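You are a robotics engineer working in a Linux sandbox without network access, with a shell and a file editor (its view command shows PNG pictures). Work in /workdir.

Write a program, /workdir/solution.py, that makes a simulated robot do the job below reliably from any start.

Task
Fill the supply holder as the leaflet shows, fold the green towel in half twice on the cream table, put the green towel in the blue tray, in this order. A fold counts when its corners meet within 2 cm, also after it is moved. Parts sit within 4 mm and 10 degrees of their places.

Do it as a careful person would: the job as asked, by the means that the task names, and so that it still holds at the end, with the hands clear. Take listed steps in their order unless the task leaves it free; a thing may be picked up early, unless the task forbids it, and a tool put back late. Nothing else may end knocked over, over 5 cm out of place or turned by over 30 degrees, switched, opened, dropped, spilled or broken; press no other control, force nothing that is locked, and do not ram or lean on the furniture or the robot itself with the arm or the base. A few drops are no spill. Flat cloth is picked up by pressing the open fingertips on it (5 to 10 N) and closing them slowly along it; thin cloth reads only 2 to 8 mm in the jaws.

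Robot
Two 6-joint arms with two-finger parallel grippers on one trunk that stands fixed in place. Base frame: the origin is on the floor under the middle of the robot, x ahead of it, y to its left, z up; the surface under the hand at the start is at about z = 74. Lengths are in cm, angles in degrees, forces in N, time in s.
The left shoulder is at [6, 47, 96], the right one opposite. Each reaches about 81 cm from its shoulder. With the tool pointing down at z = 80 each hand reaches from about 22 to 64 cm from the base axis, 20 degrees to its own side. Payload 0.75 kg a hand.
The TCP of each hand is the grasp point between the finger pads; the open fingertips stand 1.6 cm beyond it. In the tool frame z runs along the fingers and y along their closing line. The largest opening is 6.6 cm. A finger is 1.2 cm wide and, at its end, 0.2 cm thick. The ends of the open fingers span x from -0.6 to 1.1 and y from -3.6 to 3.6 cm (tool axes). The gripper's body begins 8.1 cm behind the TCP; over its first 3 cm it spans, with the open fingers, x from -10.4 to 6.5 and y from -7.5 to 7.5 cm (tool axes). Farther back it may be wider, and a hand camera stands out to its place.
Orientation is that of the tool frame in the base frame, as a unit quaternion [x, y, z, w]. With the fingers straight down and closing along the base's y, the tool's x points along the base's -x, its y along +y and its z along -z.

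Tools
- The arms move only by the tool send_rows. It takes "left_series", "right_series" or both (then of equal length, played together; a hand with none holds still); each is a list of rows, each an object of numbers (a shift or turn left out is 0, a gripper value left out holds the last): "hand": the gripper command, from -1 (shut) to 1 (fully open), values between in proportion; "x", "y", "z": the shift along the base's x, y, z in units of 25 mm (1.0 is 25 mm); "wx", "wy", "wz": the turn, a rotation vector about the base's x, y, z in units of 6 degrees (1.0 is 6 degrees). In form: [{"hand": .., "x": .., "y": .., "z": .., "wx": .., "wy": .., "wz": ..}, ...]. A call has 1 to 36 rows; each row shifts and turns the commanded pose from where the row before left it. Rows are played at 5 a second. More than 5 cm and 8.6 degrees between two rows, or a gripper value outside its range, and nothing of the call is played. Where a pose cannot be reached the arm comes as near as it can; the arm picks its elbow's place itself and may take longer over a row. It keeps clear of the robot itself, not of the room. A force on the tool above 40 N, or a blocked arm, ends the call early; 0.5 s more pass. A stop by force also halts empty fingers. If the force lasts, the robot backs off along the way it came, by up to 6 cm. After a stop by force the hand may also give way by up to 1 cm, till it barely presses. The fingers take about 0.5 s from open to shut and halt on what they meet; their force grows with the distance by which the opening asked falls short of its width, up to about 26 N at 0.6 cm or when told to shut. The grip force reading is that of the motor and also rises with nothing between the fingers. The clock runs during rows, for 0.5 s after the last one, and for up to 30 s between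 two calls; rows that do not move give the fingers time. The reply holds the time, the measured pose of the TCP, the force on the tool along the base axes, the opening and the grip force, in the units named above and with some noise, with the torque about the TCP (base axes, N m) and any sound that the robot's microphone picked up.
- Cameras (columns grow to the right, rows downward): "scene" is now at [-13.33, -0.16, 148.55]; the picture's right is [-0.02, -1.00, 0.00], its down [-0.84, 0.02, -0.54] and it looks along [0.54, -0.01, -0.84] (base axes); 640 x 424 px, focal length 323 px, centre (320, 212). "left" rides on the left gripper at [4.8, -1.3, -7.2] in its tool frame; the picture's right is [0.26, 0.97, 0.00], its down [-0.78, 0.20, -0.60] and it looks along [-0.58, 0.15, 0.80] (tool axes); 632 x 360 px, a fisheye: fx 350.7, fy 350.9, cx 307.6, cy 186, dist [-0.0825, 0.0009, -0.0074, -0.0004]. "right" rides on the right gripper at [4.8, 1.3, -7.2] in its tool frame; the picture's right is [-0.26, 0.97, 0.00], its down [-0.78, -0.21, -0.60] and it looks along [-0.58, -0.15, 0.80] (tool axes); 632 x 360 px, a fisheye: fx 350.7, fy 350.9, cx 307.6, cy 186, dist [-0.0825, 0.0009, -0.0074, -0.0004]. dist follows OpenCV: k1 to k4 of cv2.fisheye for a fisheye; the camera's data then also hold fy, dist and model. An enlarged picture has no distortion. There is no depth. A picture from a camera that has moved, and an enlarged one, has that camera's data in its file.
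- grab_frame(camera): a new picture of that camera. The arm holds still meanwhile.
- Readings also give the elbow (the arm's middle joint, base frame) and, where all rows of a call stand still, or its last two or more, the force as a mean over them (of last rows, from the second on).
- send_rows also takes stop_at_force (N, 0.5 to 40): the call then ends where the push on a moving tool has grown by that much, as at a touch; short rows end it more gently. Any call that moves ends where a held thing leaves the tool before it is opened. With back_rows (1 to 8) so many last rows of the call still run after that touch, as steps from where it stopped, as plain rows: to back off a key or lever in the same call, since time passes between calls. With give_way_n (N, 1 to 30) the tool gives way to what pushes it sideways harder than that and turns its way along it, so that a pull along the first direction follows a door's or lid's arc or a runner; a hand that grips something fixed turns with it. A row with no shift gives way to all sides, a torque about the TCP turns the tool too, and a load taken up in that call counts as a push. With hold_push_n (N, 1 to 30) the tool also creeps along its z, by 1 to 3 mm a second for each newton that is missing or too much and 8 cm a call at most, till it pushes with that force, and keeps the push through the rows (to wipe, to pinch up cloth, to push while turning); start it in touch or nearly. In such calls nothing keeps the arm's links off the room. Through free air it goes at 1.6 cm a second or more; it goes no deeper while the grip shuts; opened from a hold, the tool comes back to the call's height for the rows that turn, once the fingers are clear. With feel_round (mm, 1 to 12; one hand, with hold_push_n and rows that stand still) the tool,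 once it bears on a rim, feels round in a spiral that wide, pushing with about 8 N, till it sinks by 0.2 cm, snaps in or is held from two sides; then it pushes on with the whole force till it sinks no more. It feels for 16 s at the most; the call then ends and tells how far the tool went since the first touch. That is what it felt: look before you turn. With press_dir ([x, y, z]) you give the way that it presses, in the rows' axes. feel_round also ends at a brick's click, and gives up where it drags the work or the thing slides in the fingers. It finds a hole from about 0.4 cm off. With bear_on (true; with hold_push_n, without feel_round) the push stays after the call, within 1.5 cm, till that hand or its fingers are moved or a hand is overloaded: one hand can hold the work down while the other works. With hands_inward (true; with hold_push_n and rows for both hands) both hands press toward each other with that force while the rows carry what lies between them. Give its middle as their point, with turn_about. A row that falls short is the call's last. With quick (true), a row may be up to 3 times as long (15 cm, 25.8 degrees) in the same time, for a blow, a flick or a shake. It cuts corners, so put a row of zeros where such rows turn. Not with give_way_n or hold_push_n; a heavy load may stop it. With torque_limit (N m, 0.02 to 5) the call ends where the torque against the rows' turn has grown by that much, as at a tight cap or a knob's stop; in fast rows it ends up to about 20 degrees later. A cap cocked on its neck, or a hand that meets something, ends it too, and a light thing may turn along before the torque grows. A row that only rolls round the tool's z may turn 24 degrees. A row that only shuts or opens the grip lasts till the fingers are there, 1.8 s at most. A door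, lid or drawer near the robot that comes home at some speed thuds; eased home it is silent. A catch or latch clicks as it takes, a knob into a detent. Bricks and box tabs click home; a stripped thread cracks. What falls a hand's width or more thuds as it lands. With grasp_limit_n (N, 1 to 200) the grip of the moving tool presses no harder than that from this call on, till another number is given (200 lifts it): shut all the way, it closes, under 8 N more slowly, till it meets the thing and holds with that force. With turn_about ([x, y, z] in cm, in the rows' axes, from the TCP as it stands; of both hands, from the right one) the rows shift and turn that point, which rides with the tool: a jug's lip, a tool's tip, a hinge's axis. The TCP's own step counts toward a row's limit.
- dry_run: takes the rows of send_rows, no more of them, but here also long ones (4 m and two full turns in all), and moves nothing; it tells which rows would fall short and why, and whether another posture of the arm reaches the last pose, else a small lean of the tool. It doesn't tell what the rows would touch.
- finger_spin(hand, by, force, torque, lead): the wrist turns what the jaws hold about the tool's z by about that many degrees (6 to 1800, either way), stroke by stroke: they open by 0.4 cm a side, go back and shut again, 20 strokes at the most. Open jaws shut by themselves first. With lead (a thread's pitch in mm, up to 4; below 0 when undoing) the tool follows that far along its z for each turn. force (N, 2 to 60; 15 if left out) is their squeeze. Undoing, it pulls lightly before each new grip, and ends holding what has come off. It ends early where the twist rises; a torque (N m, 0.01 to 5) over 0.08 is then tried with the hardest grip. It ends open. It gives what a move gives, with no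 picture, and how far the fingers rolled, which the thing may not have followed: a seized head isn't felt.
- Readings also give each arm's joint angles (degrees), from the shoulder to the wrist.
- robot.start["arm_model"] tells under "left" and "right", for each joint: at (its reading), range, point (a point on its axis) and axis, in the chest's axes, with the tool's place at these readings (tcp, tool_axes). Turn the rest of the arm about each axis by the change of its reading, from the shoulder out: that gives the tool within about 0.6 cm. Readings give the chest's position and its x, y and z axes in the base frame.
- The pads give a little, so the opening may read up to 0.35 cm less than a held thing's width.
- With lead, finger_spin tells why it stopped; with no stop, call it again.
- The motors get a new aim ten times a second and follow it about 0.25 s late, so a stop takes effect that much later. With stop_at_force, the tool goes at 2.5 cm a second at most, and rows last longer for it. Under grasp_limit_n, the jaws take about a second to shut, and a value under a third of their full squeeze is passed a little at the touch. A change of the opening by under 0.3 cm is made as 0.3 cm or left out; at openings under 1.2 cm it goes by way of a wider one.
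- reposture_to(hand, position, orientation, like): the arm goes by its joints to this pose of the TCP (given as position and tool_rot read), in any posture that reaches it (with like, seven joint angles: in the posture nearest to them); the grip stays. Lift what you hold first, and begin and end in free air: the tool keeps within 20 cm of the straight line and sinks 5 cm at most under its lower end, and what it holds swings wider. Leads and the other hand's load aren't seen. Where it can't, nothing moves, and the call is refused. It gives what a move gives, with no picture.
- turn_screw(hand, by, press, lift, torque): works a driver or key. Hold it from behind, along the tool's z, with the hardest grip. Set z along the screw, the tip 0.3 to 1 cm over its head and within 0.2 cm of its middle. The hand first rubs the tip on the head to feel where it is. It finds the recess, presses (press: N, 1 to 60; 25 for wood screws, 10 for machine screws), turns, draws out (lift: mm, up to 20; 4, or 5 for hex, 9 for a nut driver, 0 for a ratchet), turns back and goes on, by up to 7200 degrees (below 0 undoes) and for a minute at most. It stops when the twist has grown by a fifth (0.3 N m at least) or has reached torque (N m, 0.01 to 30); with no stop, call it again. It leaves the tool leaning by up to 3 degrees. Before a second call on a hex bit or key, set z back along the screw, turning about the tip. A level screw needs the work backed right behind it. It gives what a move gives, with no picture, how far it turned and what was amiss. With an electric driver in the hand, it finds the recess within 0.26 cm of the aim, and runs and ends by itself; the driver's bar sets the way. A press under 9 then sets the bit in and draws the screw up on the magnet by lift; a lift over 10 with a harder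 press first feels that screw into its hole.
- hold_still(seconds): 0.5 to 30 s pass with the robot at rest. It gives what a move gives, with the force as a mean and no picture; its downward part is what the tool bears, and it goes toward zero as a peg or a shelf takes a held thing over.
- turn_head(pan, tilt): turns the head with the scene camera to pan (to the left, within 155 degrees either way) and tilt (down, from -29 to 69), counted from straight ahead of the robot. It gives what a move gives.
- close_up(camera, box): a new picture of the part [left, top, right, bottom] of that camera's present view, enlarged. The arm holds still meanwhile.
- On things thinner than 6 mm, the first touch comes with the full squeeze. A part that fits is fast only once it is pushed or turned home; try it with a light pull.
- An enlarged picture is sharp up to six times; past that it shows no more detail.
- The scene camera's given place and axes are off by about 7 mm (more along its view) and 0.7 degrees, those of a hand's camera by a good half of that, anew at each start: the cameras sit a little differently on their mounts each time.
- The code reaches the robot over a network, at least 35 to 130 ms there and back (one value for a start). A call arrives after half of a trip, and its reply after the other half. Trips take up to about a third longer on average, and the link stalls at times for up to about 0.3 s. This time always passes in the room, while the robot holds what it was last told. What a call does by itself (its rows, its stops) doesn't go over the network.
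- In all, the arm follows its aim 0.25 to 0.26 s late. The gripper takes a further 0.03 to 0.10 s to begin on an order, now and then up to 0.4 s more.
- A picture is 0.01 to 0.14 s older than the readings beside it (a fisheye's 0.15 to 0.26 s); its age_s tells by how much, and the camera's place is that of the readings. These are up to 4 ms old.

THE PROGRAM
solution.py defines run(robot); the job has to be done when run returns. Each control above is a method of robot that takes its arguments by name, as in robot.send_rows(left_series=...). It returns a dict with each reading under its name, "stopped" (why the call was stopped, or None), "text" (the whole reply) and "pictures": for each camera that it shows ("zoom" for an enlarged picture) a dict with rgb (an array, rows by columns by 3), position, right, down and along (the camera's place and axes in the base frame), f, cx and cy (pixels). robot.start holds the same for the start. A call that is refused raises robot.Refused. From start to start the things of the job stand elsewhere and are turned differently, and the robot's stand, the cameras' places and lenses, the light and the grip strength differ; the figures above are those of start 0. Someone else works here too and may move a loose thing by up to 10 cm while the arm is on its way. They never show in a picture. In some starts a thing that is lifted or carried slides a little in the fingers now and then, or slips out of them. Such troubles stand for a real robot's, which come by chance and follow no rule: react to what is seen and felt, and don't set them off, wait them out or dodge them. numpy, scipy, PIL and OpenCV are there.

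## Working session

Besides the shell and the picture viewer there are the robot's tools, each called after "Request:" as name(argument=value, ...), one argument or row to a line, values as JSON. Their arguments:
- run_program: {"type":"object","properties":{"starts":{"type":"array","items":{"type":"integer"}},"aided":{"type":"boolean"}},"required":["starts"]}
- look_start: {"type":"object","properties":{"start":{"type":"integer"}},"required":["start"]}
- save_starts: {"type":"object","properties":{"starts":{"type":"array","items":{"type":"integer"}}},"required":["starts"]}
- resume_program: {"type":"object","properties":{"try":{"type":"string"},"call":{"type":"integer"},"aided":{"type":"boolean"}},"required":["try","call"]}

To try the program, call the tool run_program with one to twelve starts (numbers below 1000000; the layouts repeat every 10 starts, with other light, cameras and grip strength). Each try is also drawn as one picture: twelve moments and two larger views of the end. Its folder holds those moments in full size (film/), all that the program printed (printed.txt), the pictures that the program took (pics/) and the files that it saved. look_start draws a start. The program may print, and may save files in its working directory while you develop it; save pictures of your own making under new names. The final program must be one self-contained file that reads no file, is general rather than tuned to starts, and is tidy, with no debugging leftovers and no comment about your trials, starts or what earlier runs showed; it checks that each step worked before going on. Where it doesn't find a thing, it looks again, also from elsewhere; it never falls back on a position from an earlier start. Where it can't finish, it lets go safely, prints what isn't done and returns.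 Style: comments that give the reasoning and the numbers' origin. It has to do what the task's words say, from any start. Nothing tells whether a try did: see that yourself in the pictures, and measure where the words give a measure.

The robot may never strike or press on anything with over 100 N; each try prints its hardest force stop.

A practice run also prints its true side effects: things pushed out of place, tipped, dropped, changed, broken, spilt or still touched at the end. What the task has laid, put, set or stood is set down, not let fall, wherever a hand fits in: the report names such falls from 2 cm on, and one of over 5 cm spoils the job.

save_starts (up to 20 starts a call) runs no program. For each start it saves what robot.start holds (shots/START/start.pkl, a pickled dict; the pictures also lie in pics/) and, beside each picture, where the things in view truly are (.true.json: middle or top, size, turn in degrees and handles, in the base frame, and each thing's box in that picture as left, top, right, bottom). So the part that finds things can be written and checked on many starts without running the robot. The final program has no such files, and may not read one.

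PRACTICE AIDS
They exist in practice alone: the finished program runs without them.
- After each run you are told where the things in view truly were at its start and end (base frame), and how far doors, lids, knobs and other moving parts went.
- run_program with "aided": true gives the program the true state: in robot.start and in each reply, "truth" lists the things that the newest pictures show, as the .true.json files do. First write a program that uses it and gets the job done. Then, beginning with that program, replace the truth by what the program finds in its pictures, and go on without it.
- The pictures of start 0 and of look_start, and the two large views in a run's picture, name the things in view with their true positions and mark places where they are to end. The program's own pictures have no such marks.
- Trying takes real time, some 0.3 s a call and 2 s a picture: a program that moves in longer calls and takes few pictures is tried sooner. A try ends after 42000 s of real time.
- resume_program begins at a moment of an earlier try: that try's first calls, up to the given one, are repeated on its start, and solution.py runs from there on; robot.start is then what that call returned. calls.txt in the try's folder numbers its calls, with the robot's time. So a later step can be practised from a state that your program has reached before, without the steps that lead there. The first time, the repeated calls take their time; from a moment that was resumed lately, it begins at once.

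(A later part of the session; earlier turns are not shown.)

```bash
cd /workdir && cat src/10_geometry.py src/20_robot.py src/90_main.py
```

```text
import copy
import itertools

import cv2
import numpy as np
from scipy.optimize import least_squares, linear_sum_assignment
from scipy.spatial.transform import Rotation

TABLE = 74.0                       # height of the table top (task text)
AHEAD, LEFT, UP = np.eye(3)
DOWN = np.diag([-1.0, 1.0, -1.0])  # fingers straight down, closing along y
TIP = 1.6                          # open fingertips beyond the TCP (task text)
FULL = 6.6                         # the largest opening (task text)


class Trouble(Exception):
    """A step did not work and cannot be mended."""


class Setback(Exception):
    """An attempt did not work; the hand is empty and free to try again."""


# ---------------------------------------------------------------- geometry

def rot(degrees):
    """Rotation matrix of a rotation vector in degrees."""
    return Rotation.from_rotvec(np.asarray(degrees, float), degrees=True).as_matrix()


def rotvec(matrix):
    return Rotation.from_matrix(matrix).as_rotvec(degrees=True)


def unit(v):
    v = np.asarray(v, float)
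    return v / (np.linalg.norm(v, axis=-1, keepdims=True) + 1e-12)


def norm(v):
    return np.linalg.norm(v, axis=-1)


def heading(v):
    return np.degrees(np.arctan2(v[1], v[0]))


def at(xy, z):
    """The point(s) xy at height z."""
    xy = np.asarray(xy, float)[..., :2]
    return np.concatenate([xy, np.full(xy.shape[:-1] + (1,), float(z))], axis=-1)


def sample(image, uv, outside=0):
    """Bilinear look-up of an image at an array of pixel places."""
    flat = np.nan_to_num(np.asarray(uv, np.float32).reshape(-1, 2), nan=-9).clip(-9, 30000)
    rows = np.pad(flat, ((0, -len(flat) % 1024), (0, 0))).reshape(-1, 1024, 2)  # remap limits its width
    out = cv2.remap(image, rows, None, cv2.INTER_LINEAR, borderValue=(outside,) * 3)
    return out.reshape((-1,) + image.shape[2:])[:len(flat)].reshape(np.shape(uv)[:-1] + image.shape[2:])


def blur(image, sigma):
    return cv2.GaussianBlur(image.astype(np.float32), (0, 0), sigma)


def disc(radius):
    size = 2 * int(round(radius)) + 1
    return cv2.getStructuringElement(cv2.MORPH_ELLIPSE, (size, size))


class View:
    """A picture with its camera (pinhole or fisheye)."""

    def __init__(self, picture):
        self.rgb = np.ascontiguousarray(picture["rgb"], np.uint8)
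        self.pos = np.array(picture["position"], float)
        u, _, vt = np.linalg.svd(np.column_stack([picture[k] for k in ("right", "down", "along")]))
        self.axes = u @ vt
        self.focal = np.array([picture["f"], picture.get("fy", picture["f"])], float)
        self.centre = np.array([picture["cx"], picture["cy"]], float)
        self.size = np.array(self.rgb.shape[1::-1])
        self.dist = np.array(picture["dist"], float) if picture.get("model") == "fisheye" else None
        self.maps = {}  # colour maps, made when first needed

    def _bend(self, angle):
        return angle * (1 + sum(k * angle ** (2 * i + 2) for i, k in enumerate(self.dist)))

    def project(self, points):
        c = (np.asarray(points, float) - self.pos) @ self.axes
        if self.dist is None:
            return self.centre + self.focal * c[..., :2] / np.maximum(c[..., 2:], 1e-3)
        r = norm(c[..., :2])[..., None] + 1e-9
        angle = np.minimum(np.arctan2(r, c[..., 2:]), 1.3)  # the lens model folds back beyond this
        return self.centre + self.focal * c[..., :2] * self._bend(angle) / r

    def rays(self, uv):
        m = (np.asarray(uv, float) - self.centre) / self.focal
        if self.dist is None:
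            return unit(at(m, 1)) @ self.axes.T
        r = norm(m)[..., None] + 1e-9
        angles = np.linspace(0, 1.3, 400)
        angle = np.interp(r, self._bend(angles), angles)
        return np.concatenate([m / r * np.sin(angle), np.cos(angle)], axis=-1) @ self.axes.T

    def on_plane(self, uv, z):
        """Where the pixels' rays meet the level plane at height z."""
        d = self.rays(uv)
        return self.pos + d * (z - self.pos[2]) / np.minimum(d[..., 2:], -1e-3)

    def inside(self, uv, margin=0):
        return np.all((uv >= margin) & (uv <= self.size - 1 - margin), axis=-1)

    def moved(self, change, pivot):
        """This view with its camera turned about pivot (change[:3], degrees) and shifted (change[3:])."""
        view, turn = copy.copy(self), rot(change[:3])
        view.axes = turn @ self.axes
        view.pos = pivot + turn @ (self.pos - pivot) + change[3:]
        return view


class Plan:
    """A square grid over a level rectangle, for looking at the table straight from above."""

    def __init__(self, low, high, cell, z):
        self.low, self.cell, self.z = np.array(low, float)[:2], cell, z
        self.shape = tuple(np.ceil((np.array(high)[:2] - self.low) / cell).astype(int))[::-1]
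        self.points = self.place(np.dstack(np.meshgrid(np.arange(self.shape[1]), np.arange(self.shape[0]))))

    def place(self, ij):
        return at(self.low + np.asarray(ij) * self.cell, self.z)

    def index(self, points):
        return (np.asarray(points)[..., :2] - self.low) / self.cell

    def draw(self, view, image):
        return sample(image, view.project(self.points))

# ---------------------------------------------------------------- arms

def finger_rings(opening):
    """Cross-sections of both fingers from tip to root, in tool axes, four corners each (measured in side views)."""
    sections = [(1.7, -0.5, 0.75, 0.0, 0.25), (0.85, -0.75, 0.95, 0.0, 0.5), (0.0, -1.0, 1.1, 0.0, 0.8),
                (-1.0, -1.35, 1.3, 0.05, 1.2), (-2.0, -1.7, 1.5, 0.1, 1.6), (-3.0, -2.15, 1.8, 0.15, 2.0),
                (-4.0, -2.6, 2.1, 0.2, 2.3), (-5.5, -3.1, 2.8, 0.3, 2.7)]   # z, x from, x to, inner and outer face
    return np.array([[[[x, side * (opening / 2 + y), z] for x in (x0, x1) for y in (inner, outer)]
                      for z, x0, x1, inner, outer in sections] for side in (-1, 1)])


def hand_points(opening):
    """Points on the outside of the hand, in tool axes: fingers, their rail, and the cameras on both sides."""
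    rings = finger_rings(opening)
    boxes = [([-2, -7.6, -9.8], [2, 7.6, -7.3]), ([2, -2.3, -9.4], [6.4, 2.3, -7.0]), ([-12, -2.3, -13.8], [-7, 2.3, -9.4])]
    solid = [np.stack(np.meshgrid(*(np.linspace(a, b, int((b - a) / 1.5) + 2) for a, b in zip(*box))), -1) for box in boxes]
    return np.vstack([p.reshape(-1, 3) for p in [rings, (rings[:, :, 1] + rings[:, :, 3]) / 2] + solid])


def tool(yaw=0.0, lean=0.0):
    """Tool axes: fingers down, the hand leaning back towards the robot by lean, all turned about the vertical by yaw."""
    return rot([0, 0, yaw]) @ rot([0, -lean, 0]) @ DOWN


def tips(xy, height, axes):
    """The pose that has the middle of the fingertips this high over the table."""
    return at(xy, TABLE + height) - TIP * axes[:, 2], axes


class Arm:
    """One arm: its kinematics and what has been learned of the error of its readings.

    'True' poses are in the frame of the scene camera, in which everything is located.
    """

    JOINTS = [0, 1, 3, 4, 5, 6]    # the third of the seven listed joints is locked
    REACH = 59.3                   # shoulder to wrist: 60.6 when stretched, less a margin
    WRIST = 20.0                   # wrist to TCP (arm model)
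    # Degrees that each joint's command has to go back before friction lets the joint follow. Measured by
    # reversing them, and taken a little low so as not to overshoot; the shoulder's holds at 50 cm of reach.
    PLAY = np.array([0.35, 1.3, 0.9, 0.2, 0.1, 0.0])

    def __init__(self, rig, side):
        self.rig, self.side = rig, side
        self.sign = 1 if side == "left" else -1
        self.model = rig.state["arm_model"][side]
        self.chest = np.array(rig.state["chest position"], float)
        self.shoulder = self.chest + self.model["point"][1]
        self.sightings = []        # (read TCP, Jacobian, error as turn and shift)
        self.mount = None          # true less given place of the hand camera, tool axes
        self.lead = np.zeros(6)    # where each joint's command stands in its play, from -1 to 1

    def reading(self, name):
        return self.rig.state[f"{self.side}_{name}"]

    @property
    def width(self):
        return self.reading("grip_width")

    def read_pose(self):
        return np.array(self.reading("position"), float), Rotation.from_quat(self.reading("tool_rot")).as_matrix()

    def _kinematics(self, angles):
        """TCP, tool axes, and the Jacobian (turn, shift) per degree of each joint."""
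        m, turn, shift, axes, points = self.model, np.eye(3), self.chest, [], []
        for j in self.JOINTS:
            axis, point = np.array(m["axis"][j]), np.array(m["point"][j])
            axes.append(turn @ axis)
            points.append(turn @ point + shift)
            step = rot(axis * (angles[j] - m["at"][j]))
            shift, turn = shift + turn @ (point - step @ point), turn @ step
        tcp, axes = turn @ m["tcp"] + shift, np.array(axes)
        jacobian = np.hstack([axes, np.radians(np.cross(axes, tcp - np.array(points)))]).T
        return tcp, turn @ np.array(m["tool_axes"]).T, jacobian

    def _jacobian_at(self, pos, axes):
        angles = np.array(self.reading("joint angles"), float)
        for _ in range(25):
            tcp, tool, jacobian = self._kinematics(angles)
            miss = np.r_[rotvec(axes @ tool.T), pos - tcp]
            if norm(miss) < 0.3:
                break
            step = np.linalg.solve(jacobian.T @ jacobian + 1e-3 * np.eye(6), jacobian.T @ miss)
            angles[self.JOINTS] += step / max(1, np.abs(step).max() / 20)
        return jacobian

    @staticmethod
    def _covariance(a, b):
        """Prior of the error at two poses: offsets of the joints (the wrist's are the large ones),
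        the scene camera's own error, and a part that changes over a hand's length or two."""
        joints = np.diag(np.square([1.0, 1.0, 1.0, 4.0, 2.0, 3.0]))
        common = np.diag(np.square([0.5] * 3 + [1.0] * 3))
        local = np.diag(np.square([0.5] * 3 + [0.35] * 3)) * np.exp(-0.5 * (norm(a[0] - b[0]) / 15) ** 2)
        return a[1] @ joints @ b[1].T + common + local

    def learn(self, pos, axes):
        """Note that the tool is truly at this pose now."""
        read_pos, read_axes = self.read_pose()
        error = np.r_[rotvec(axes @ read_axes.T), pos - read_pos]
        self.sightings = [s for s in self.sightings if norm(s[0] - read_pos) > 2.5]
        self.sightings.append((read_pos, self._jacobian_at(read_pos, read_axes), error))
        play = np.diag(np.square([0.35] * 3 + [0.15] * 3) .tolist() * len(self.sightings))
        gram = np.block([[self._covariance(a, b) for b in self.sightings] for a in self.sightings])
        self.weights = np.linalg.solve(gram + play, np.concatenate([s[2] for s in self.sightings]))

    def error(self, pos, axes):
        """Expected error (turn, shift) of the readings at a pose: a Gaussian process over the sightings."""
        if not self.sightings:
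            return np.zeros(6)
        here = (pos, self._jacobian_at(pos, axes))
        return np.hstack([self._covariance(here, s) for s in self.sightings]) @ self.weights

    def pose(self):
        """Best estimate of the true pose."""
        pos, axes = self.read_pose()
        error = self.error(pos, axes)
        return pos + error[3:], rot(error[:3]) @ axes

    def to_reading(self, pos, axes):
        """What the arm will read when it is truly at this pose."""
        error = np.zeros(6)
        for _ in range(2):
            error = self.error(pos - error[3:], rot(-error[:3]) @ axes)
        return pos - error[3:], rot(-error[:3]) @ axes

    def reaches(self, pos, axes):
        pos, axes = self.to_reading(np.asarray(pos, float), axes)
        return norm(pos - self.WRIST * axes[:, 2] - self.shoulder) < self.REACH

    def reachable(self, xy, height, axes):
        """The fingertips' pose, with the hand leaning back towards the robot as far as the reach asks."""
        for lean in range(0, 31, 2):
            pose = tips(xy, height, rot([0, -lean, 0]) @ axes)
            if self.reaches(*pose):
                break
        return pose

    def look(self):
        """A hand picture, its camera placed by the best estimate; view.tcp and view.tool are the pose with it."""
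        self.rig.call("hold_still", seconds=0.5)  # the picture is up to 0.26 s old: let the arm settle
        return self.view(self.rig.call("grab_frame", camera=self.side)["pictures"][self.side])

    def view(self, picture):
        view, (read_pos, read_axes) = View(picture), self.read_pose()
        if self.mount is not None:
            view.pos = view.pos + read_axes @ self.mount
        view = view.moved(self.error(read_pos, read_axes), read_pos)
        view.tcp, view.tool = self.pose()
        return view

    def correct(self, change):
        """Learn from a picture whose camera had to be moved by change (about the TCP) to fit."""
        pos, axes = self.pose()
        self.learn(pos + change[3:], rot(change[:3]) @ axes)

    def go(self, *poses, **options):
        return self.rig.move({self: poses}, **options)

    def can_go(self, *poses):
        """Whether the robot itself expects to get through these poses."""
        reply = self.rig.robot.dry_run(**{f"{self.side}_series": [row(leg) for leg in self.legs(poses)]})
        return not reply.get(f"{self.side} hand would fall short")

    def legs(self, poses):
        """The (turn, shift) from each of these true poses to the next, beginning where the tool is."""
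        read = [self.read_pose()] + [self.to_reading(np.asarray(p, float), r) for p, r in poses]
        return [np.r_[rotvec(b[1] @ a[1].T), b[0] - a[0]] for a, b in zip(read, read[1:])]

    def rows(self, steps):
        """Rows for these steps (turn, shift), with the play added for each joint that reverses."""
        angles, rows = np.array(self.reading("joint angles"), float), []
        for step in steps:
            tcp, _, jacobian = self._kinematics(angles)
            turns = np.linalg.solve(jacobian.T @ jacobian + 1e-5 * np.eye(6), jacobian.T @ step).clip(-20, 20)
            angles[self.JOINTS] += turns
            cross = np.clip(self.lead + np.clip(turns / 0.08, -1, 1), -1, 1) - self.lead
            self.lead += cross
            play = self.PLAY * [1, norm((tcp - self.shoulder)[:2]) / 50, 1, 1, 1, 1]
            rows.append(row(step + jacobian @ (cross * play / 2)))
        return rows

    def nudge(self, point, shift, down=0.0):
        """Shift a point of the tool (tool axes) sideways by a few millimetres while the tool sinks by down.

        The shift is left to the wrist, whose play is the smallest: half a centimetre tilts the tool by under
        two degrees, and shoulder and elbow need not reverse. A small roll to and fro keeps the wrist from sticking.
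        """
        axes = self.pose()[1]
        wrist = self._kinematics(np.array(self.reading("joint angles"), float))[2][:, 3:5]
        moves = wrist[3:] + np.radians(np.cross(wrist[:3].T, axes @ point)).T
        step = wrist @ np.linalg.lstsq(moves[:2], shift[:2], rcond=0.1)[0].clip(-3, 3) - np.r_[0, 0, 0, UP * down]
        roll = np.r_[2 * self.read_pose()[1][:, 2], 0, 0, 0]
        return self.send(self.rows([step / 2 + roll, step / 2 - roll]))["stopped"]

    def send(self, rows, **options):
        return self.rig.call("send_rows", **{f"{self.side}_series": rows}, **options)

    def grip(self, width, rows=3, **options):
        return self.send([{"hand": hand_value(width)}] + [{}] * (rows - 1), **options)


def hand_value(width):
    """Gripper command for an opening in cm."""
    return float(np.clip(2 * width / FULL - 1, -1, 1))


def row(step):
    """A row of send_rows from a turn in degrees and a shift in cm."""
    return dict(zip(("wx", "wy", "wz", "x", "y", "z"), (np.asarray(step, float) / np.repeat([6, 2.5], 3)).tolist()))


SCENE_PIVOT = np.array([50.0, 0.0, TABLE])


class Rig:
    """The robot with its latest readings."""

    def __init__(self, robot):
        self.robot, self.state = robot, dict(robot.start)
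        self.left, self.right = Arm(self, "left"), Arm(self, "right")
        self.frame = None                 # the scene camera's whole view, for aiming its enlargements
        self.scene_error = np.zeros(6)    # its true less its given place: turn about SCENE_PIVOT, shift

    def call(self, name, **arguments):
        reply = getattr(self.robot, name)(**arguments)
        self.state.update(reply)
        return reply

    def move(self, paths, speed=15.0, opening=None, **options):
        """Lead one or both tools through lists of true poses, at speed cm/s. Returns why it stopped, or None."""
        steps = {arm: [] for arm in paths}
        for legs in zip(*(arm.legs(poses) for arm, poses in paths.items())):
            # Five rows a second; 3.4 cm and 6 degrees a row leave room for the play under the rows' limit.
            count = int(np.ceil(max(max(norm(leg[3:]) * 5 / min(speed, 17), norm(leg[:3]) / 6, 2) for leg in legs)))
            for arm, leg in zip(paths, legs):
                steps[arm] += [leg / count] * count
        series = {arm: arm.rows(steps[arm]) for arm in paths}
        for rows in series.values():
            if opening is not None:
                rows[0]["hand"] = hand_value(opening)
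        total = len(next(iter(series.values())))
        for first in range(0, total, 36):
            part = {f"{arm.side}_series": rows[first:first + 36] for arm, rows in series.items()}
            stopped = self.call("send_rows", **part, **options)["stopped"]
            if stopped:
                return stopped
        return None

    def park(self):
        """Both hands up and to the sides, where they hide nothing from the scene camera."""
        self.move({arm: [([25, arm.sign * 50, 108], DOWN)] for arm in (self.left, self.right)}, speed=20)

    def withdraw(self):
        """Let go of anything in the fingers, go straight up out of the way of things, and park."""
        arms = (self.left, self.right)
        for arm in arms:
            arm.grip(FULL)
        self.move({arm: [(at(pos, max(pos[2], TABLE + 14)), axes)] for arm in arms for pos, axes in [arm.pose()]}, 12)
        self.park()

    def aim_head(self, pan, tilt):
        self.call("turn_head", pan=pan, tilt=tilt)
        self.call("hold_still", seconds=0.5)
        self.frame = View(self.call("grab_frame", camera="scene")["pictures"]["scene"])

    def zoom(self, points, margin=4):
        """An enlarged scene picture that shows these points."""
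        frame = self.frame.moved(self.scene_error, SCENE_PIVOT)
        uv = frame.project(np.asarray(points, float).reshape(-1, 3))
        low = np.clip(uv.min(0) - margin, 0, frame.size - 20)
        high = np.clip(uv.max(0) + margin, low + 19, frame.size - 1)
        reply = self.call("close_up", camera="scene", box=[int(v) for v in np.r_[low, high]])
        return View(reply["pictures"]["zoom"]).moved(self.scene_error, SCENE_PIVOT)


def persist(rig, step, *arguments, tries=3):
    """Do a step, starting it afresh with empty, parked hands after each setback."""
    for _ in range(tries):
        try:
            return step(*arguments)
        except Setback as setback:
            reason = str(setback)
            print(f"Setback: {reason}.")
            log('SETBACK',reason) #DEV
            rig.withdraw()
    raise Trouble(reason)

# ---------------------------------------------------------------- the job

def survey(rig):
    """Clear the view, correct the scene camera, and find what stays put: holder, leaflet and table edge."""
    rig.park()
    rig.aim_head(*HEAD_VIEWS[0])
    overview = rig.zoom(OVERVIEW)
    holder, tray = look_for(rig, find_holder, "the holder", overview), look_for(rig, find_tray, "the tray", overview)
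    holder = level_scene(rig, holder, tray, overview.pos)[0]
    overview = overview.moved(rig.scene_error, SCENE_PIVOT)
    seats, leaflet = look_for(rig, find_leaflet, "the leaflet", overview)
    table_edge = look_for(rig, find_table_edge, "the table's edge", overview)
    return Filler(rig, holder, leaflet, seats), Folder(rig, table_edge, tray)


def run(robot):
    rig = Rig(robot)
    to_do = ["fill the holder", "fold the towel once", "fold it again", "put it in the tray"]
    try:
        filler, folder = survey(rig)
        persist(rig, filler.calibrate)
        if not SKIP_FILL: #DEV
            filler.fill()
        to_do.pop(0)
        for step in (folder.first_fold, folder.second_fold):
            persist(rig, step)
            to_do.pop(0)
        persist(rig, folder.transfer)
        folder.check_stowed()
        print("All done.")
    except (Trouble, robot.Refused) as trouble:
        log('TROUBLE',trouble) #DEV
        rig.withdraw()
        print(f"Stopped: {trouble}. Not done: {'; '.join(to_do)}.")
```

```bash
cd /workdir && cat src/30_calib.py src/40_survey.py; cat dev/devlib.py dev/exp41.py dev/cs.sh dev/mock.py
```

```text
# ---------------------------------------------------------------- where the hands truly are

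def greenness(rgb):
    """How far green exceeds both other colours: about 0.16 on the towel's checks, 0 on table and tray."""
    c = blur(rgb, 0.7)
    return np.clip((c[..., 1] - np.maximum(c[..., 0], c[..., 2])) / (c.sum(2) + 30), 0, 1)


def finger_mask(arm, view, margin=9):
    """The pixels of a hand picture that the fingers or the lens's dark corners may hide."""
    mask = np.zeros(view.rgb.shape[:2], np.uint8)
    for rings in finger_rings(arm.width):
        uv = view.project(view.tcp + rings @ view.tool.T)
        for near, far in zip(uv, uv[1:]):
            cv2.fillConvexPoly(mask, cv2.convexHull(np.vstack([near, far]).astype(np.int32)), 1)
    pixels = np.dstack(np.meshgrid(np.arange(view.size[0]), np.arange(view.size[1])))
    return cv2.dilate(mask | (norm(pixels - view.centre) > 312), disc(margin))


def find_mount(arm, views):
    """The hand camera's true less given place, from where the open fingertips show; None if they don't.

    The views have different backgrounds, so only the black fingers are dark in all of them.
    """
    view = views[-1]
    tips = view.tcp + np.array([[0.6, s * (arm.width / 2 + 0.06), TIP] for s in (-1, 1)]) @ view.tool.T
    value, seen = np.max([blur(v.rgb, 1.0).max(2) for v in views], axis=0), []
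    for tip, side in zip(tips, (-1, 1)):
        expected = view.project(tip)
        u, v = view.project(tip + view.tool @ [0.0, side * 0.9, -2.6]).astype(int)  # well inside that finger
        dark = (value < 1.4 * np.percentile(value[v - 15:v + 16, u - 15:u + 16], 40) + 20).astype(np.uint8)
        labels = cv2.connectedComponents(dark & cv2.dilate(cv2.morphologyEx(dark, cv2.MORPH_OPEN, disc(4)), disc(4)))[1]
        finger = np.bincount(labels[v - 15:v + 16, u - 15:u + 16].ravel(), minlength=2)[1:].argmax() + 1
        pixels = np.argwhere(labels == finger)[:, ::-1]
        pixels = pixels[norm(pixels - expected) < 55]
        if len(pixels) < 100:
            return None
        outward = unit(view.project(tip + view.tool @ [0.1, -side * 0.04, 0]) - expected)
        seen.append(pixels[np.argsort(pixels @ outward)[-3:]].mean(0))
    fit = least_squares(lambda d: (view.project(tips - view.tool @ d) - seen).ravel(), np.zeros(3))
    return fit.x if np.abs(fit.fun).max() < 3 and norm(fit.x) < 1.8 else None


def match_towel(view, mask, plan, pattern, span):
    """Move a hand camera till its picture of the flat towel matches pattern (greenness on plan).

    All turns up to span degrees are tried, since the checks repeat. Returns (correlation, change).
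    """
    uv = np.dstack(np.meshgrid(np.arange(6, view.size[0] - 6, 4), np.arange(4, view.size[1] - 4, 4))).reshape(-1, 2)
    uv = uv[(mask[uv[:, 1], uv[:, 0]] == 0) & (view.rays(uv)[:, 2] < -0.55)]
    rays, green, tcp = view.rays(uv), greenness(view.rgb), view.tcp

    def standard(values):
        return (values - values.mean(-1, keepdims=True)) / (values.std(-1, keepdims=True) + 1e-6)

    def hits(change, every):
        turn = rot(change[:3])
        origin, d = tcp + turn @ (view.pos - tcp) + change[3:], rays[::every] @ turn.T
        return plan.index(origin + d * (plan.z - origin[2]) / d[:, 2:])

    def refine(change, reference, seen, every):
        def misfit(x):
            return standard(sample(reference, hits(x, every))) - seen

        def slopes(x):  # wide differences: the look-up resolves 1/32 pixel only
            return np.column_stack([(misfit(x + e) - misfit(x - e)) / (2 * e.max())
                                    for e in np.diag([0.1] * 3 + [0.03] * 3)])
        fit = least_squares(misfit, change, slopes, loss="soft_l1", f_scale=0.5, max_nfev=25, x_scale=[3] * 3 + [1] * 3)
        return 1 - np.mean(fit.fun ** 2) / 2, fit.x

    coarse, seen = blur(pattern, 0.35 / plan.cell), standard(sample(blur(green, 4), uv[::5]))
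    shifts = np.array(list(itertools.product(np.arange(-2, 2.1), repeat=2)))
    candidates = []
    for turn in itertools.product(np.arange(-span, span + 0.1, 2), repeat=3):
        scores = standard(sample(coarse, hits(np.r_[turn, 0, 0, 0], 5) + shifts[:, None] / plan.cell)) @ seen
        candidates.append((scores.max(), np.r_[turn, shifts[scores.argmax()], 0]))
    candidates.sort(key=lambda c: -c[0])
    _, best = max((refine(c, coarse, seen, 5) for _, c in candidates[:8]), key=lambda c: c[0])
    return refine(best, blur(pattern, 0.1 / plan.cell), standard(sample(blur(green, 1), uv)), 1)


def sight_towel(arm, towel):
    """Learn the arm's error here from a hand picture of the flat towel. False if the towel doesn't match."""
    view = arm.look()
    check_unmoved(arm.rig, towel.view, towel.outline, "green", "towel")
    score, change = match_towel(view, finger_mask(arm, view), towel.plan, towel.pattern, 3 if arm.sightings else 9)
    if score > 0.8:
        arm.correct(change)
    log('sight',arm.side,round(score,2),change) #DEV
    return score > 0.8


def first_sighting(arm, towel):
    """Find the hand camera's mount and then the arm's error, over the middle of the flat towel."""
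    views = []
    for ahead, aside in ((-7, 2), (-10, 5), (-10, 12), (-5, 8), (-12, 0)):
        arm.go(arm.reachable(towel.middle + [ahead, arm.sign * aside, 0], 14, DOWN), speed=17, opening=FULL)
        if arm.mount is None:
            views.append(arm.look())
            arm.mount = find_mount(arm, views) if len(views) > 1 else None
            log('mount',arm.side,len(views),arm.mount) #DEV
        if arm.mount is not None and sight_towel(arm, towel):
            return
    if not sight_towel(arm, towel):
        raise Setback(f"the {arm.side} hand's camera does not recognise the towel")


def sight_thing(arm, view, thing, span, others=()):
    """Learn the arm's error here, up to about span cm, from a fixed thing's edges in a hand picture."""
    mask = finger_mask(arm, view)
    start = rough_shift(view, thing, span, others, mask)
    spread = np.array([1.5, 1.5, 1.5, 0.5, 0.5, 0.4]) * span
    change, share = align(view, thing, spread, (12, 8, 5, 3, 2, 2), view.tcp, start, others, mask)
    log(' thing',type(thing).__name__,change,round(share,2),len(seen_edges(view,thing,others,mask)[0])) #DEV
    keep(view,[thing.moved(change,view.tcp)]+list(others[-1:]),others[:-1],mask) #DEV
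    if share > 0.4:
        arm.correct(-change)
    return share > 0.4


def check_unmoved(rig, before, points, colour, name):
    """Someone else may have moved the thing round these points since the scene picture before was taken.
    Its colour then shows where there was none; a hand that is now in the way only hides some of it."""
    plan = Plan(points.min(0) - 2.5, points.max(0) + 2.5, 0.2, TABLE)
    now = rig.zoom(block(plan.points[0, 0], plan.points[-1, -1]))
    was = cv2.dilate(plan.draw(before, colour_map(before, colour)), disc(2)) > 0.1
    new = (plan.draw(now, colour_map(now, colour)) > 0.7) & ~was & before.inside(before.project(plan.points))
    log('  new',name,round(new.sum()*plan.cell**2,1)) #DEV
    if new.sum() * plan.cell ** 2 > 8:
        raise Setback(f"the {name} has been moved")

# ---------------------------------------------------------------- finding the things

WORK_AREA = ([15, -65], [100, 65])                # the table top as far as the arms reach, and some more
OVERVIEW = [[22, 56, TABLE], [22, -50, TABLE], [90, 60, TABLE + 14], [90, -50, TABLE]]
HEAD_VIEWS = [(5, 50), (20, 46), (-10, 54)]       # pan and tilt; the first shows all of WORK_AREA
TOWEL_SIZE = np.array([28.0, 40.0])               # flat, along x and y (measured in the scene camera's pictures)


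class Leaflet(Solid):
    """The leaflet as an obstacle: a sheet on its foot line, leaning back by at least 15 degrees."""

    def __init__(self, left, right):
        back = np.cross(unit(left - right), UP)
        super().__init__((left + right) / 2, np.column_stack([back, unit(left - right), UP]) @ rot([0, 15, 0]))
        self.half = norm(left - right) / 2

    def gap(self, points):
        return box_gap(points, [0, -self.half, -5], [20, self.half, 29])


def block(low, high):
    """The eight corners of a box."""
    return np.array(list(itertools.product(*zip(low, high))), float)


def rectangles(view, colour, z, size):
    """Patches of a colour that might be a level rectangle of this size (long, short), the likeliest first:
    the middle of each, and axes with x along its long side."""
    plan, found = Plan(*WORK_AREA, 0.3, z), []
    for contour in blobs(plan.draw(view, colour_map(view, colour)) > 0.4, close=2, least=0.4 * np.prod(size) / 0.09):
        middle, sides, angle = cv2.minAreaRect(contour)
        misfit = norm(np.log(np.sort(sides)[::-1] * plan.cell / size)) + 1 - cv2.contourArea(contour) / np.prod(sides)
        yaw = angle + (90 if sides[1] > sides[0] else 0)
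        found.append((misfit, at(plan.place(middle), TABLE), rot([0, 0, (yaw + 90) % 180 - 90])))
    return [f[1:] for f in sorted(found, key=lambda f: f[0]) if f[0] < 1.0]


def fit_in_scene(view, thing):
    """The thing moved to where a scene picture shows it, and the share of its edges found there.

    Its known size tells its distance, so its height over the table shows the camera's own error.
    """
    start = rough_shift(view, thing, 1.6)
    change, share = align(view, thing, [0.5, 0.5, 6, 2, 2, 1.5], (12, 8, 6, 4, 3, 2), start=start)
    return thing.moved(change, thing.pos), share


def find_holder(rig, overview):
    size = [Holder.WIDTH, Holder.DEPTH]
    for middle, _ in rectangles(overview, "wood", TABLE + 1, size)[:3]:
        view = rig.zoom(middle + block([-11, -15, 0], [11, 15, 4]))
        for middle, axes in rectangles(view, "wood", TABLE + 1, size)[:1]:
            ways = [axes @ rot([0, 0, turn]) for turn in (90, -90)]
            holder, share = max((fit_in_scene(view, Holder(middle - way[:, 0] * size[1] / 2, way)) for way in ways),
                                key=lambda fit: fit[1])
            if share > 0.5:
                return holder
    return None


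def find_tray(rig, overview):
    for middle, _ in rectangles(overview, "blue", TABLE + 2, 2 * Tray.HALF + 1)[:2]:
        view = rig.zoom(middle + block([-19, -16, 0], [19, 16, 4]))
        for middle, axes in rectangles(view, "blue", TABLE + 2, 2 * Tray.HALF + 1)[:1]:
            tray, share = fit_in_scene(view, Tray(middle, axes))
            if share > 0.4:
                return tray
    return None


def find_table_edge(rig, overview):
    """x of the table's near edge in front of the robot, or of as much of it as the robot's stand lets be seen."""
    plan = Plan([15, -22], [60, 22], 0.25, TABLE)
    top = cv2.morphologyEx((plan.draw(overview, colour_map(overview, "cream")) > 0.5).astype(np.uint8), cv2.MORPH_OPEN, disc(1))
    return plan.low[0] + plan.cell * np.percentile(top.argmax(1)[top.any(1)], 30) if top.any() else None


def read_panel(view, contour):
    """If the patch is the leaflet's drawing of the filled holder from above: which part is at which seat."""
    hull = cv2.convexHull(contour)
    corners = cv2.approxPolyDP(hull, 0.04 * cv2.arcLength(hull, True), True)[:, 0].astype(np.float32)
    if len(corners) != 4 or cv2.contourArea(contour) < 0.85 * cv2.contourArea(hull):
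        return None
    corners = corners[[np.argmax(corners @ way) for way in ([-1, 1], [1, 1], [1, -1], [-1, -1])]]
    half, depth = Holder.WIDTH / 2, Holder.DEPTH   # the drawing has the pockets at the bottom, the pegs at the top
    to_picture = cv2.getPerspectiveTransform(np.float32([[0, half], [0, -half], [depth, -half], [depth, half]]), corners)
    seats = Holder.PEGS + Holder.POCKETS
    match = np.zeros((len(PARTS), len(seats)))
    for (i, part), (j, seat) in itertools.product(enumerate(PARTS), enumerate(seats)):
        on_peg = j < len(Holder.PEGS)
        if on_peg == part.name.endswith("spool") and (on_peg or part.radius < seat[2]):
            circle = ring([*seat[:2], 0], 0.3 if part.top_radius < 1 else 0.72 * part.radius)[:, :2]
            uv = cv2.perspectiveTransform(circle[None].astype(np.float32), to_picture)[0]
            shade = sample(colour_map(view, part.colour), uv)
            if part.colour == "orange":   # the bottle's white shoulder is larger than its cap, and not like wood
                uv = cv2.perspectiveTransform(ring([*seat[:2], 0], 1.15)[None, :, :2].astype(np.float32), to_picture)[0]
                shade = np.minimum(sample(colour_map(view, "white") + colour_map(view, "cream"), uv), 1)
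            match[i, j] = shade.mean()
    chosen = linear_sum_assignment(-match)
    if np.sort(match[chosen])[1] < 0.4 or match[chosen].min() == 0:   # five clear ones also settle the sixth
        return None
    return {PARTS[i].name: seats[j] for i, j in zip(*chosen)}


def find_leaflet(rig, overview):
    """The seat of each part as the leaflet shows it, and the leaflet itself; None if it cannot be read."""
    def drawings(view, least):
        for contour in blobs(colour_map(view, "wood") > 0.3, close=1, least=least):
            shape = filled(cv2.convexHull(contour), view.rgb.shape)
            size = np.sqrt(shape.sum())
            around = cv2.dilate(shape, disc(0.15 * size + 1)) > cv2.dilate(shape, disc(0.05 * size))
            if colour_map(view, "white")[around].mean() > 0.4:
                yield contour

    found = list(drawings(overview, 60))
    if not found:
        return None
    view = rig.zoom(overview.on_plane(np.vstack(found), TABLE), margin=18)
    pixels = view.rgb.reshape(-1, 3)
    view.maps["table"] = np.median(pixels[pixels.min(1) > np.median(pixels.min(1))], axis=0) * CREAM / PAPER
    for contour in drawings(view, 1000):
        seats = read_panel(view, contour)
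        if seats:
            sheet = max(blobs(colour_map(view, "white") > 0.5, close=3),
                        key=lambda c: cv2.pointPolygonTest(c, contour.mean(0), True))
            ground = view.on_plane(sheet, TABLE)
            hull = ground[cv2.convexHull(ground[:, :2].astype(np.float32), returnPoints=False)[:, 0]]
            sides = list(zip(hull, np.roll(hull, -1, axis=0)))   # anticlockwise: the near ones run from left to right
            start, end = max(sides, key=lambda side: side[0][1] - side[1][1])
            way = unit(end - start)
            foot = (ground - start)[np.abs((ground - start) @ np.cross(UP, way)) < 2] @ way
            return seats, Leaflet(start + foot.min() * way, start + foot.max() * way)
    return None


class Towel:
    """The towel as a scene picture shows it from above: its green pattern, its outline, and the outline's
    corners (near left, near right, far right, far left)."""

    def __init__(self, view, rough):
        self.view, self.plan = view, Plan(rough.min(0) - 12, rough.max(0) + 12, 0.1, TABLE + 0.1)
        self.pattern = self.plan.draw(view, greenness(view.rgb))
        checks = filled(blobs(self.pattern > 0.05, close=10)[0], self.plan.shape)
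        # Its pale stripes reach up to 0.7 cm beyond the green checks, and are a tenth greener than the table.
        top = blur(self.plan.draw(view, view.rgb), 0.8) + 2
        tint = np.log(top[..., 1] / top[..., 0])
        bare = self.plan.draw(view, colour_map(view, "cream")) * (1 - cv2.dilate(checks, disc(9)))
        tint -= blur(tint * bare, 20) / (blur(bare, 20) + 1e-6)
        cloth = checks | (tint > 0.06) & (top.min(2) > 30) & cv2.dilate(checks, disc(7))
        self.outline = self.plan.place(blobs(cv2.morphologyEx(cloth, cv2.MORPH_OPEN, disc(1)), close=10)[0])
        self.middle = (self.outline.min(0) + self.outline.max(0)) / 2
        angle = cv2.minAreaRect(self.outline[:, :2].astype(np.float32))[2]
        self.axes = rot([0, 0, (angle + 45) % 90 - 45])
        ways = np.array([[-1, 1, 0], [-1, -1, 0], [1, -1, 0], [1, 1, 0]]) @ self.axes.T
        self.corners = self.outline[np.argmax(self.outline @ ways.T, axis=0)]
        self.size = np.ptp(np.percentile(self.outline @ self.axes, [8, 92], axis=0), axis=0)[:2]

    def edge(self, point, way, half=1.2):
        """Where a path 2 * half wide through point, going that way, leaves the towel."""
        offsets = self.outline - at(point, self.plan.z)
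        along = offsets[np.abs(offsets @ np.cross(UP, way)) < half] @ way
        return at(point, TABLE) + way * along.max()


def find_towel(rig, overview):
    plan = Plan(*WORK_AREA, 0.3, TABLE)
    for contour in blobs(plan.draw(overview, colour_map(overview, "green")) > 0.4, close=4, least=60 / 0.09)[:1]:
        rough = plan.place(contour)
        return Towel(rig.zoom(block(rough.min(0) - [3, 3, 0], rough.max(0) + [3, 3, 2])), rough)
    return None


def look_for(rig, finder, what, overview=None):
    """Run a finder on a picture of the table; failing that, clear the view and try with the head turned."""
    found = finder(rig, overview or rig.zoom(OVERVIEW))
    for head in HEAD_VIEWS if found is None else ():
        rig.park()
        rig.aim_head(*head)
        found = finder(rig, rig.zoom(OVERVIEW))
        if found is not None:
            if head != HEAD_VIEWS[0]:
                rig.aim_head(*HEAD_VIEWS[0])
            break
    if found is None:
        raise Trouble(f"cannot find {what}")
    return found


def level_scene(rig, holder, tray, eye):
    """Correct the scene camera, along its view and about the forward axis, so that both things stand on the table."""
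    places = np.array([holder.world([Holder.DEPTH / 2, 0, 0]), tray.pos])
    along = unit(SCENE_PIVOT - eye)
    slopes = np.c_[np.radians(places[:, 1] - SCENE_PIVOT[1]), [along[2]] * 2]
    roll, shift = np.linalg.solve(slopes.T @ slopes + np.diag([0.1, 0.02]), slopes.T @ (TABLE - places[:, 2]))
    rig.scene_error = np.r_[roll, 0, 0, shift * along]
    return [thing.moved(rig.scene_error, SCENE_PIVOT).levelled() for thing in (holder, tray)]


def locate(view, part, feet, others=(), mask=None, lift=0.0):
    """The part standing at the best of these places, or None. lift is how far its height may be off."""
    part = part.posed(part.pos, np.eye(3))
    foot, score = best_foot(view, part, feet, mask)
    if score < 0.55:
        return None
    part = part.posed(foot, np.eye(3))
    pixels = view.focal[0] / norm(foot - view.pos)   # per cm
    reaches = [max(k * pixels, 2) for k in (0.4, 0.25, 0.15, 0.08, 0.05)]
    change, share = align(view, part, [0, 0, 0, 0.5, 0.5, lift], reaches, others=others, mask=mask)
    return part.moved(change, foot) if share > 0.35 else None


def area(middle, half, z, cell=0.5):
    """A list of places on a level grid round middle."""
    return Plan(middle[:2] - half, middle[:2] + half + cell, cell, z).points.reshape(-1, 3)

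# ---- dev helpers
import pickle as _pickle
LOG=open('log.txt','w')
np.set_printoptions(precision=2,suppress=True,linewidth=200)
import time as _time
_T0=_time.time()
def log(*a): print(f'[{_time.time()-_T0:.0f}]',*a,file=LOG,flush=True)
def truth(rig,name):
    for t in rig.state.get('truth',[]):
        if t['name']==name: return t
def st(arm):
    p,R=arm.pose()
    return f"{arm.side} t={arm.rig.state['t']} p={p} w={rotvec(R@DOWN.T)} F={arm.reading('force')} width={arm.width} gf={arm.reading('gripper_force')}"
def fold_err(rig):
    t=truth(rig,'green towel');c=np.array(t['own_corners']);return f"L {c[3]-c[0]} R {c[2]-c[1]} open {t['lies_open']} top {t['top_z']}"
def tipof(a):
    p,R=a.pose(); return p+TIP*R[:,2]
_K=[0]
def keep(view,things,others=(),mask=None):
    im=view.rgb.copy()
    if mask is not None: im[mask>0]=im[mask>0]//2+np.uint8([40,0,0])
    for t in things:
        for a in seen_edges(view,t,others,mask)[1]: cv2.circle(im,(int(a[0]*16),int(a[1]*16)),11,(0,255,255),-1,cv2.LINE_AA,4)
    _K[0]+=1; cv2.imwrite(f'k{_K[0]:03d}.jpg',im[:,:,::-1])
def tpart(rig,name):
    t=next((t for t in rig.state.get('truth',[]) if all(w in t['name'] for w in name.split())),None)
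    return t and (t['centre'],t['tilt'])
def tfoot(rig,part):
    t=next((t for t in rig.state.get('truth',[]) if all(w in t['name'] for w in part.name.split())),None)
    return t and (np.array(t['centre'])-[0,0,part.height/2+74.8],t['tilt'])

def cs(rig,shot=None):
    if shot is not None: rig.zoom(shot+block([-17,-22,0],[17,22,5]))
    t=truth(rig,'green towel')
    if not t: return 'no truth'
    c=np.array(t['own_corners']);return f"{(c[0]).round(1).tolist()}+{(c[1:]-c[0]).round(1).tolist()} max {norm(c[:,None]-c[None]).max():.1f} top {t['top_z']}"
def keept(t):
    im=t.plan.draw(t.view,t.view.rgb)[90:-90,90:-90].copy()
    for a in t.plan.index(t.outline[::3])-90: im[int(np.clip(a[1],0,im.shape[0]-1)),int(np.clip(a[0],0,im.shape[1]-1))]=(255,0,0)
    _K[0]+=1; cv2.imwrite(f'k{_K[0]:03d}.jpg',np.rot90(im.transpose(1,0,2),2)[:,:,::-1])

def snap(rig,name,p,r=12):
    v=rig.zoom(p+block([-r,-r,0],[r,r,3])); _K[0]+=1; cv2.imwrite(f'k{_K[0]:03d}.jpg',v.rgb[:,:,::-1]); log('SNAP',name,_K[0],cs(rig),round(rig.right.width,2),tipof(rig.right))
def savecal(rig,**k):
    _pickle.dump(dict(k,arms=[{n:getattr(a,n,None) for n in ('sightings','weights','mount','model')} for a in (rig.left,rig.right)],err=rig.scene_error,frame={n:(v if n!='rgb' else None) for n,v in rig.frame.__dict__.items()}),open('cal.pkl','wb'))
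def loadcal(robot):
    import base64
    c=_pickle.loads(base64.b64decode(CAL)); st0=dict(robot.start); st0['arm_model']={s:d['model'] for s,d in zip(('left','right'),c['arms'])}
    class R: start=st0
    rig=Rig(R); rig.robot=robot
    for a,d in zip((rig.left,rig.right),c['arms']): a.__dict__.update(d)
    rig.scene_error=c['err']; rig.frame=View.__new__(View); rig.frame.__dict__.update(c['frame'])
    return rig,c
def corners(rig):
    t=truth(rig,'green towel'); return np.array(t['own_corners']) if t else np.zeros((4,3))
SKIP_FILL=False
def shot(arm,name):
    v=arm.view(arm.rig.call("grab_frame",camera=arm.side)["pictures"][arm.side]); _K[0]+=1
    im=v.rgb[:,:,::-1].copy(); cv2.putText(im,f'{name} {arm.width:.2f}',(200,20),0,.6,(255,0,255),2); cv2.imwrite(f'k{_K[0]:03d}.jpg',im); log('SHOT',name,_K[0],arm.width,tipof(arm),cs(arm.rig))
def saveview(a,name):
    v=a.view(a.rig.call('grab_frame',camera=a.side)['pictures'][a.side]); _pickle.dump({k:x for k,x in v.__dict__.items() if k!='maps'},open(f'{name}_{a.side}.pkl','wb'))
def draw(robot,**k):
    rng=np.random.default_rng(int(abs(robot.start['left_position'][0]*1e4+robot.start['pictures']['scene']['rgb'].sum())))
    return {n:v[rng.integers(len(v))] for n,v in k.items()}
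def pat(rig,spots,z=1.0):
    arm=rig.right; pack=look_for(rig,find_towel,'towel'); c=pack.corners
    for a,b in spots:
        p=c[1]+a*AHEAD+b*unit(c[0]-c[1]); R=tool(90)
        arm.go(tips(p,9,R),tips(p,4,R),speed=17,opening=0.3); arm.go(tips(p,z,R),speed=5); log('  pat',tipof(arm),arm.reading('force')); arm.go(tips(p,7,R),speed=12)
    rig.park(); snap(rig,'PATTED',pack.middle)
def after(*a): pass
def cloth_only():
    global SKIP_FILL; SKIP_FILL=True
    def cal(s):
        first_sighting(s.arm,look_for(s.rig,find_towel,'towel')); s.rig.park()
    Filler.calibrate=cal
def rel(rig):
    t=truth(rig,'blue tray'); c=corners(rig)
    return (c[0]-t['centre'])[:2] if t else None

REC=[]
def record(arm,name,**k):
    v=arm.view(arm.rig.call("grab_frame",camera=arm.side)["pictures"][arm.side])
    REC.append(dict(k,name=name,P=dict(P),width=arm.width,corners=corners(arm.rig),view={n:x for n,x in v.__dict__.items() if n!='maps'}))
    _pickle.dump(REC,open('rec.pkl','wb')); log('REC',name,len(REC)-1,arm.width,cs(arm.rig))
def before(self): pass
_run=run
def run(robot):
    global P; cloth_only()
    P=draw(robot,short=[3.1],pin2=[5.5],wind2=[0.3],d=[2.2,2.8],pin=[5.7,6.0],wind=[1.5]); log('VAR',{k:P[k] for k in('d','pin')})
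    _run(robot)
#!/bin/bash
# compact cloth summary: cs.sh NNN [pattern]
for d in runs/$1_*; do echo "== ${d#runs/} $(grep VAR $d/log.txt | cut -d' ' -f3- | tr -d "'{}")"; grep -E "${2:-SEEN folded|closing|shut \[|SNAP|SETBACK|TROUBLE}" $d/log.txt | sed 's/array//g; s/SEEN folded twice \[[^]]*\] \[[^]]*\]/S2/; s/SEEN folded once \[[^]]*\] \[[^]]*\]/S1/; s/^\[[0-9]*\] *//; s/, /,/g; s/  */ /g' | uniq | cut -c1-${3:-140}; done
"""Smoke test of solution.py's cloth steps with a kinematic dummy robot (no physics)."""
import pickle,os,copy,sys,numpy as np
from scipy.spatial.transform import Rotation as Ro
src=open('/workdir/solution.py').read(); start=pickle.load(open('/workdir/shots/1/start.pkl','rb'))
os.makedirs('/tmp/mock',exist_ok=True); os.chdir('/tmp/mock')
G={'__name__':'sol'}; exec(compile(src,'solution.py','exec'),G)
class Robot:
    class Refused(Exception): pass
    def __init__(s):
        s.start=start; s.st={k:copy.deepcopy(v) for k,v in start.items() if k!='pictures'}; s.n=0
        s.st['truth']=[dict(name='green towel',own_corners=np.zeros((4,3)).tolist(),top_z=75,lies_open=1),dict(name='blue tray',centre=[45,-33,75])]
    def reply(s,**k): s.n+=1; return dict(s.st,stopped=None,text='',**k)
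    def send_rows(s,left_series=None,right_series=None,**o):
        for side,rows in (('left',left_series),('right',right_series)):
            if rows is None: continue
            assert 1<=len(rows)<=36,len(rows)
            for r in rows:
                d=np.array([r.get(k,0) for k in 'xyz'])*2.5; w=np.array([r.get(k,0) for k in('wx','wy','wz')])*6
                assert np.isfinite(d).all() and np.linalg.norm(d)<=5 and np.linalg.norm(w)<=8.6,(d,w)
                s.st[side+'_position']=(s.st[side+'_position']+d).tolist()
                s.st[side+'_tool_rot']=(Ro.from_rotvec(np.radians(w))*Ro.from_quat(s.st[side+'_tool_rot'])).as_quat().tolist()
                if 'hand' in r: assert -1<=r['hand']<=1; s.st[side+'_grip_width']=max(0.6,(r['hand']+1)*3.3)
        return s.reply()
    def dry_run(s,**k): return s.reply()
    def hold_still(s,**k): return s.reply()
    def turn_head(s,**k): return s.reply()
    def grab_frame(s,camera): return s.reply(pictures={camera:start['pictures'][camera]})
    def close_up(s,camera,box): return s.reply(pictures={'zoom':start['pictures'][camera]})
real=G['Folder'].find
G['Folder'].find=lambda self,size,what,*a,**k: G['look_for'](self.rig,G['find_towel'],'towel')
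G['sight_towel']=G['sight_thing']=lambda *a,**k: True
G['first_sighting']=G['check_unmoved']=lambda *a,**k: None
G['Arm'].rows=lambda self,steps:[G['row'](s) for s in steps]
G['Folder'].check_stowed=lambda s: None
def survey(rig):
    rig.aim_head(0,55); ov=rig.zoom(G['OVERVIEW']); tray=G['look_for'](rig,G['find_tray'],'tray')
    class F:
        def __init__(s): s.arm,s.rig=rig.left,rig
        def calibrate(s): pass
        def fill(s): pass
    return F(),G['Folder'](rig,30,tray)
G['survey']=survey
r=Robot(); G['run'](r); print('mock ok, calls',r.n)
```

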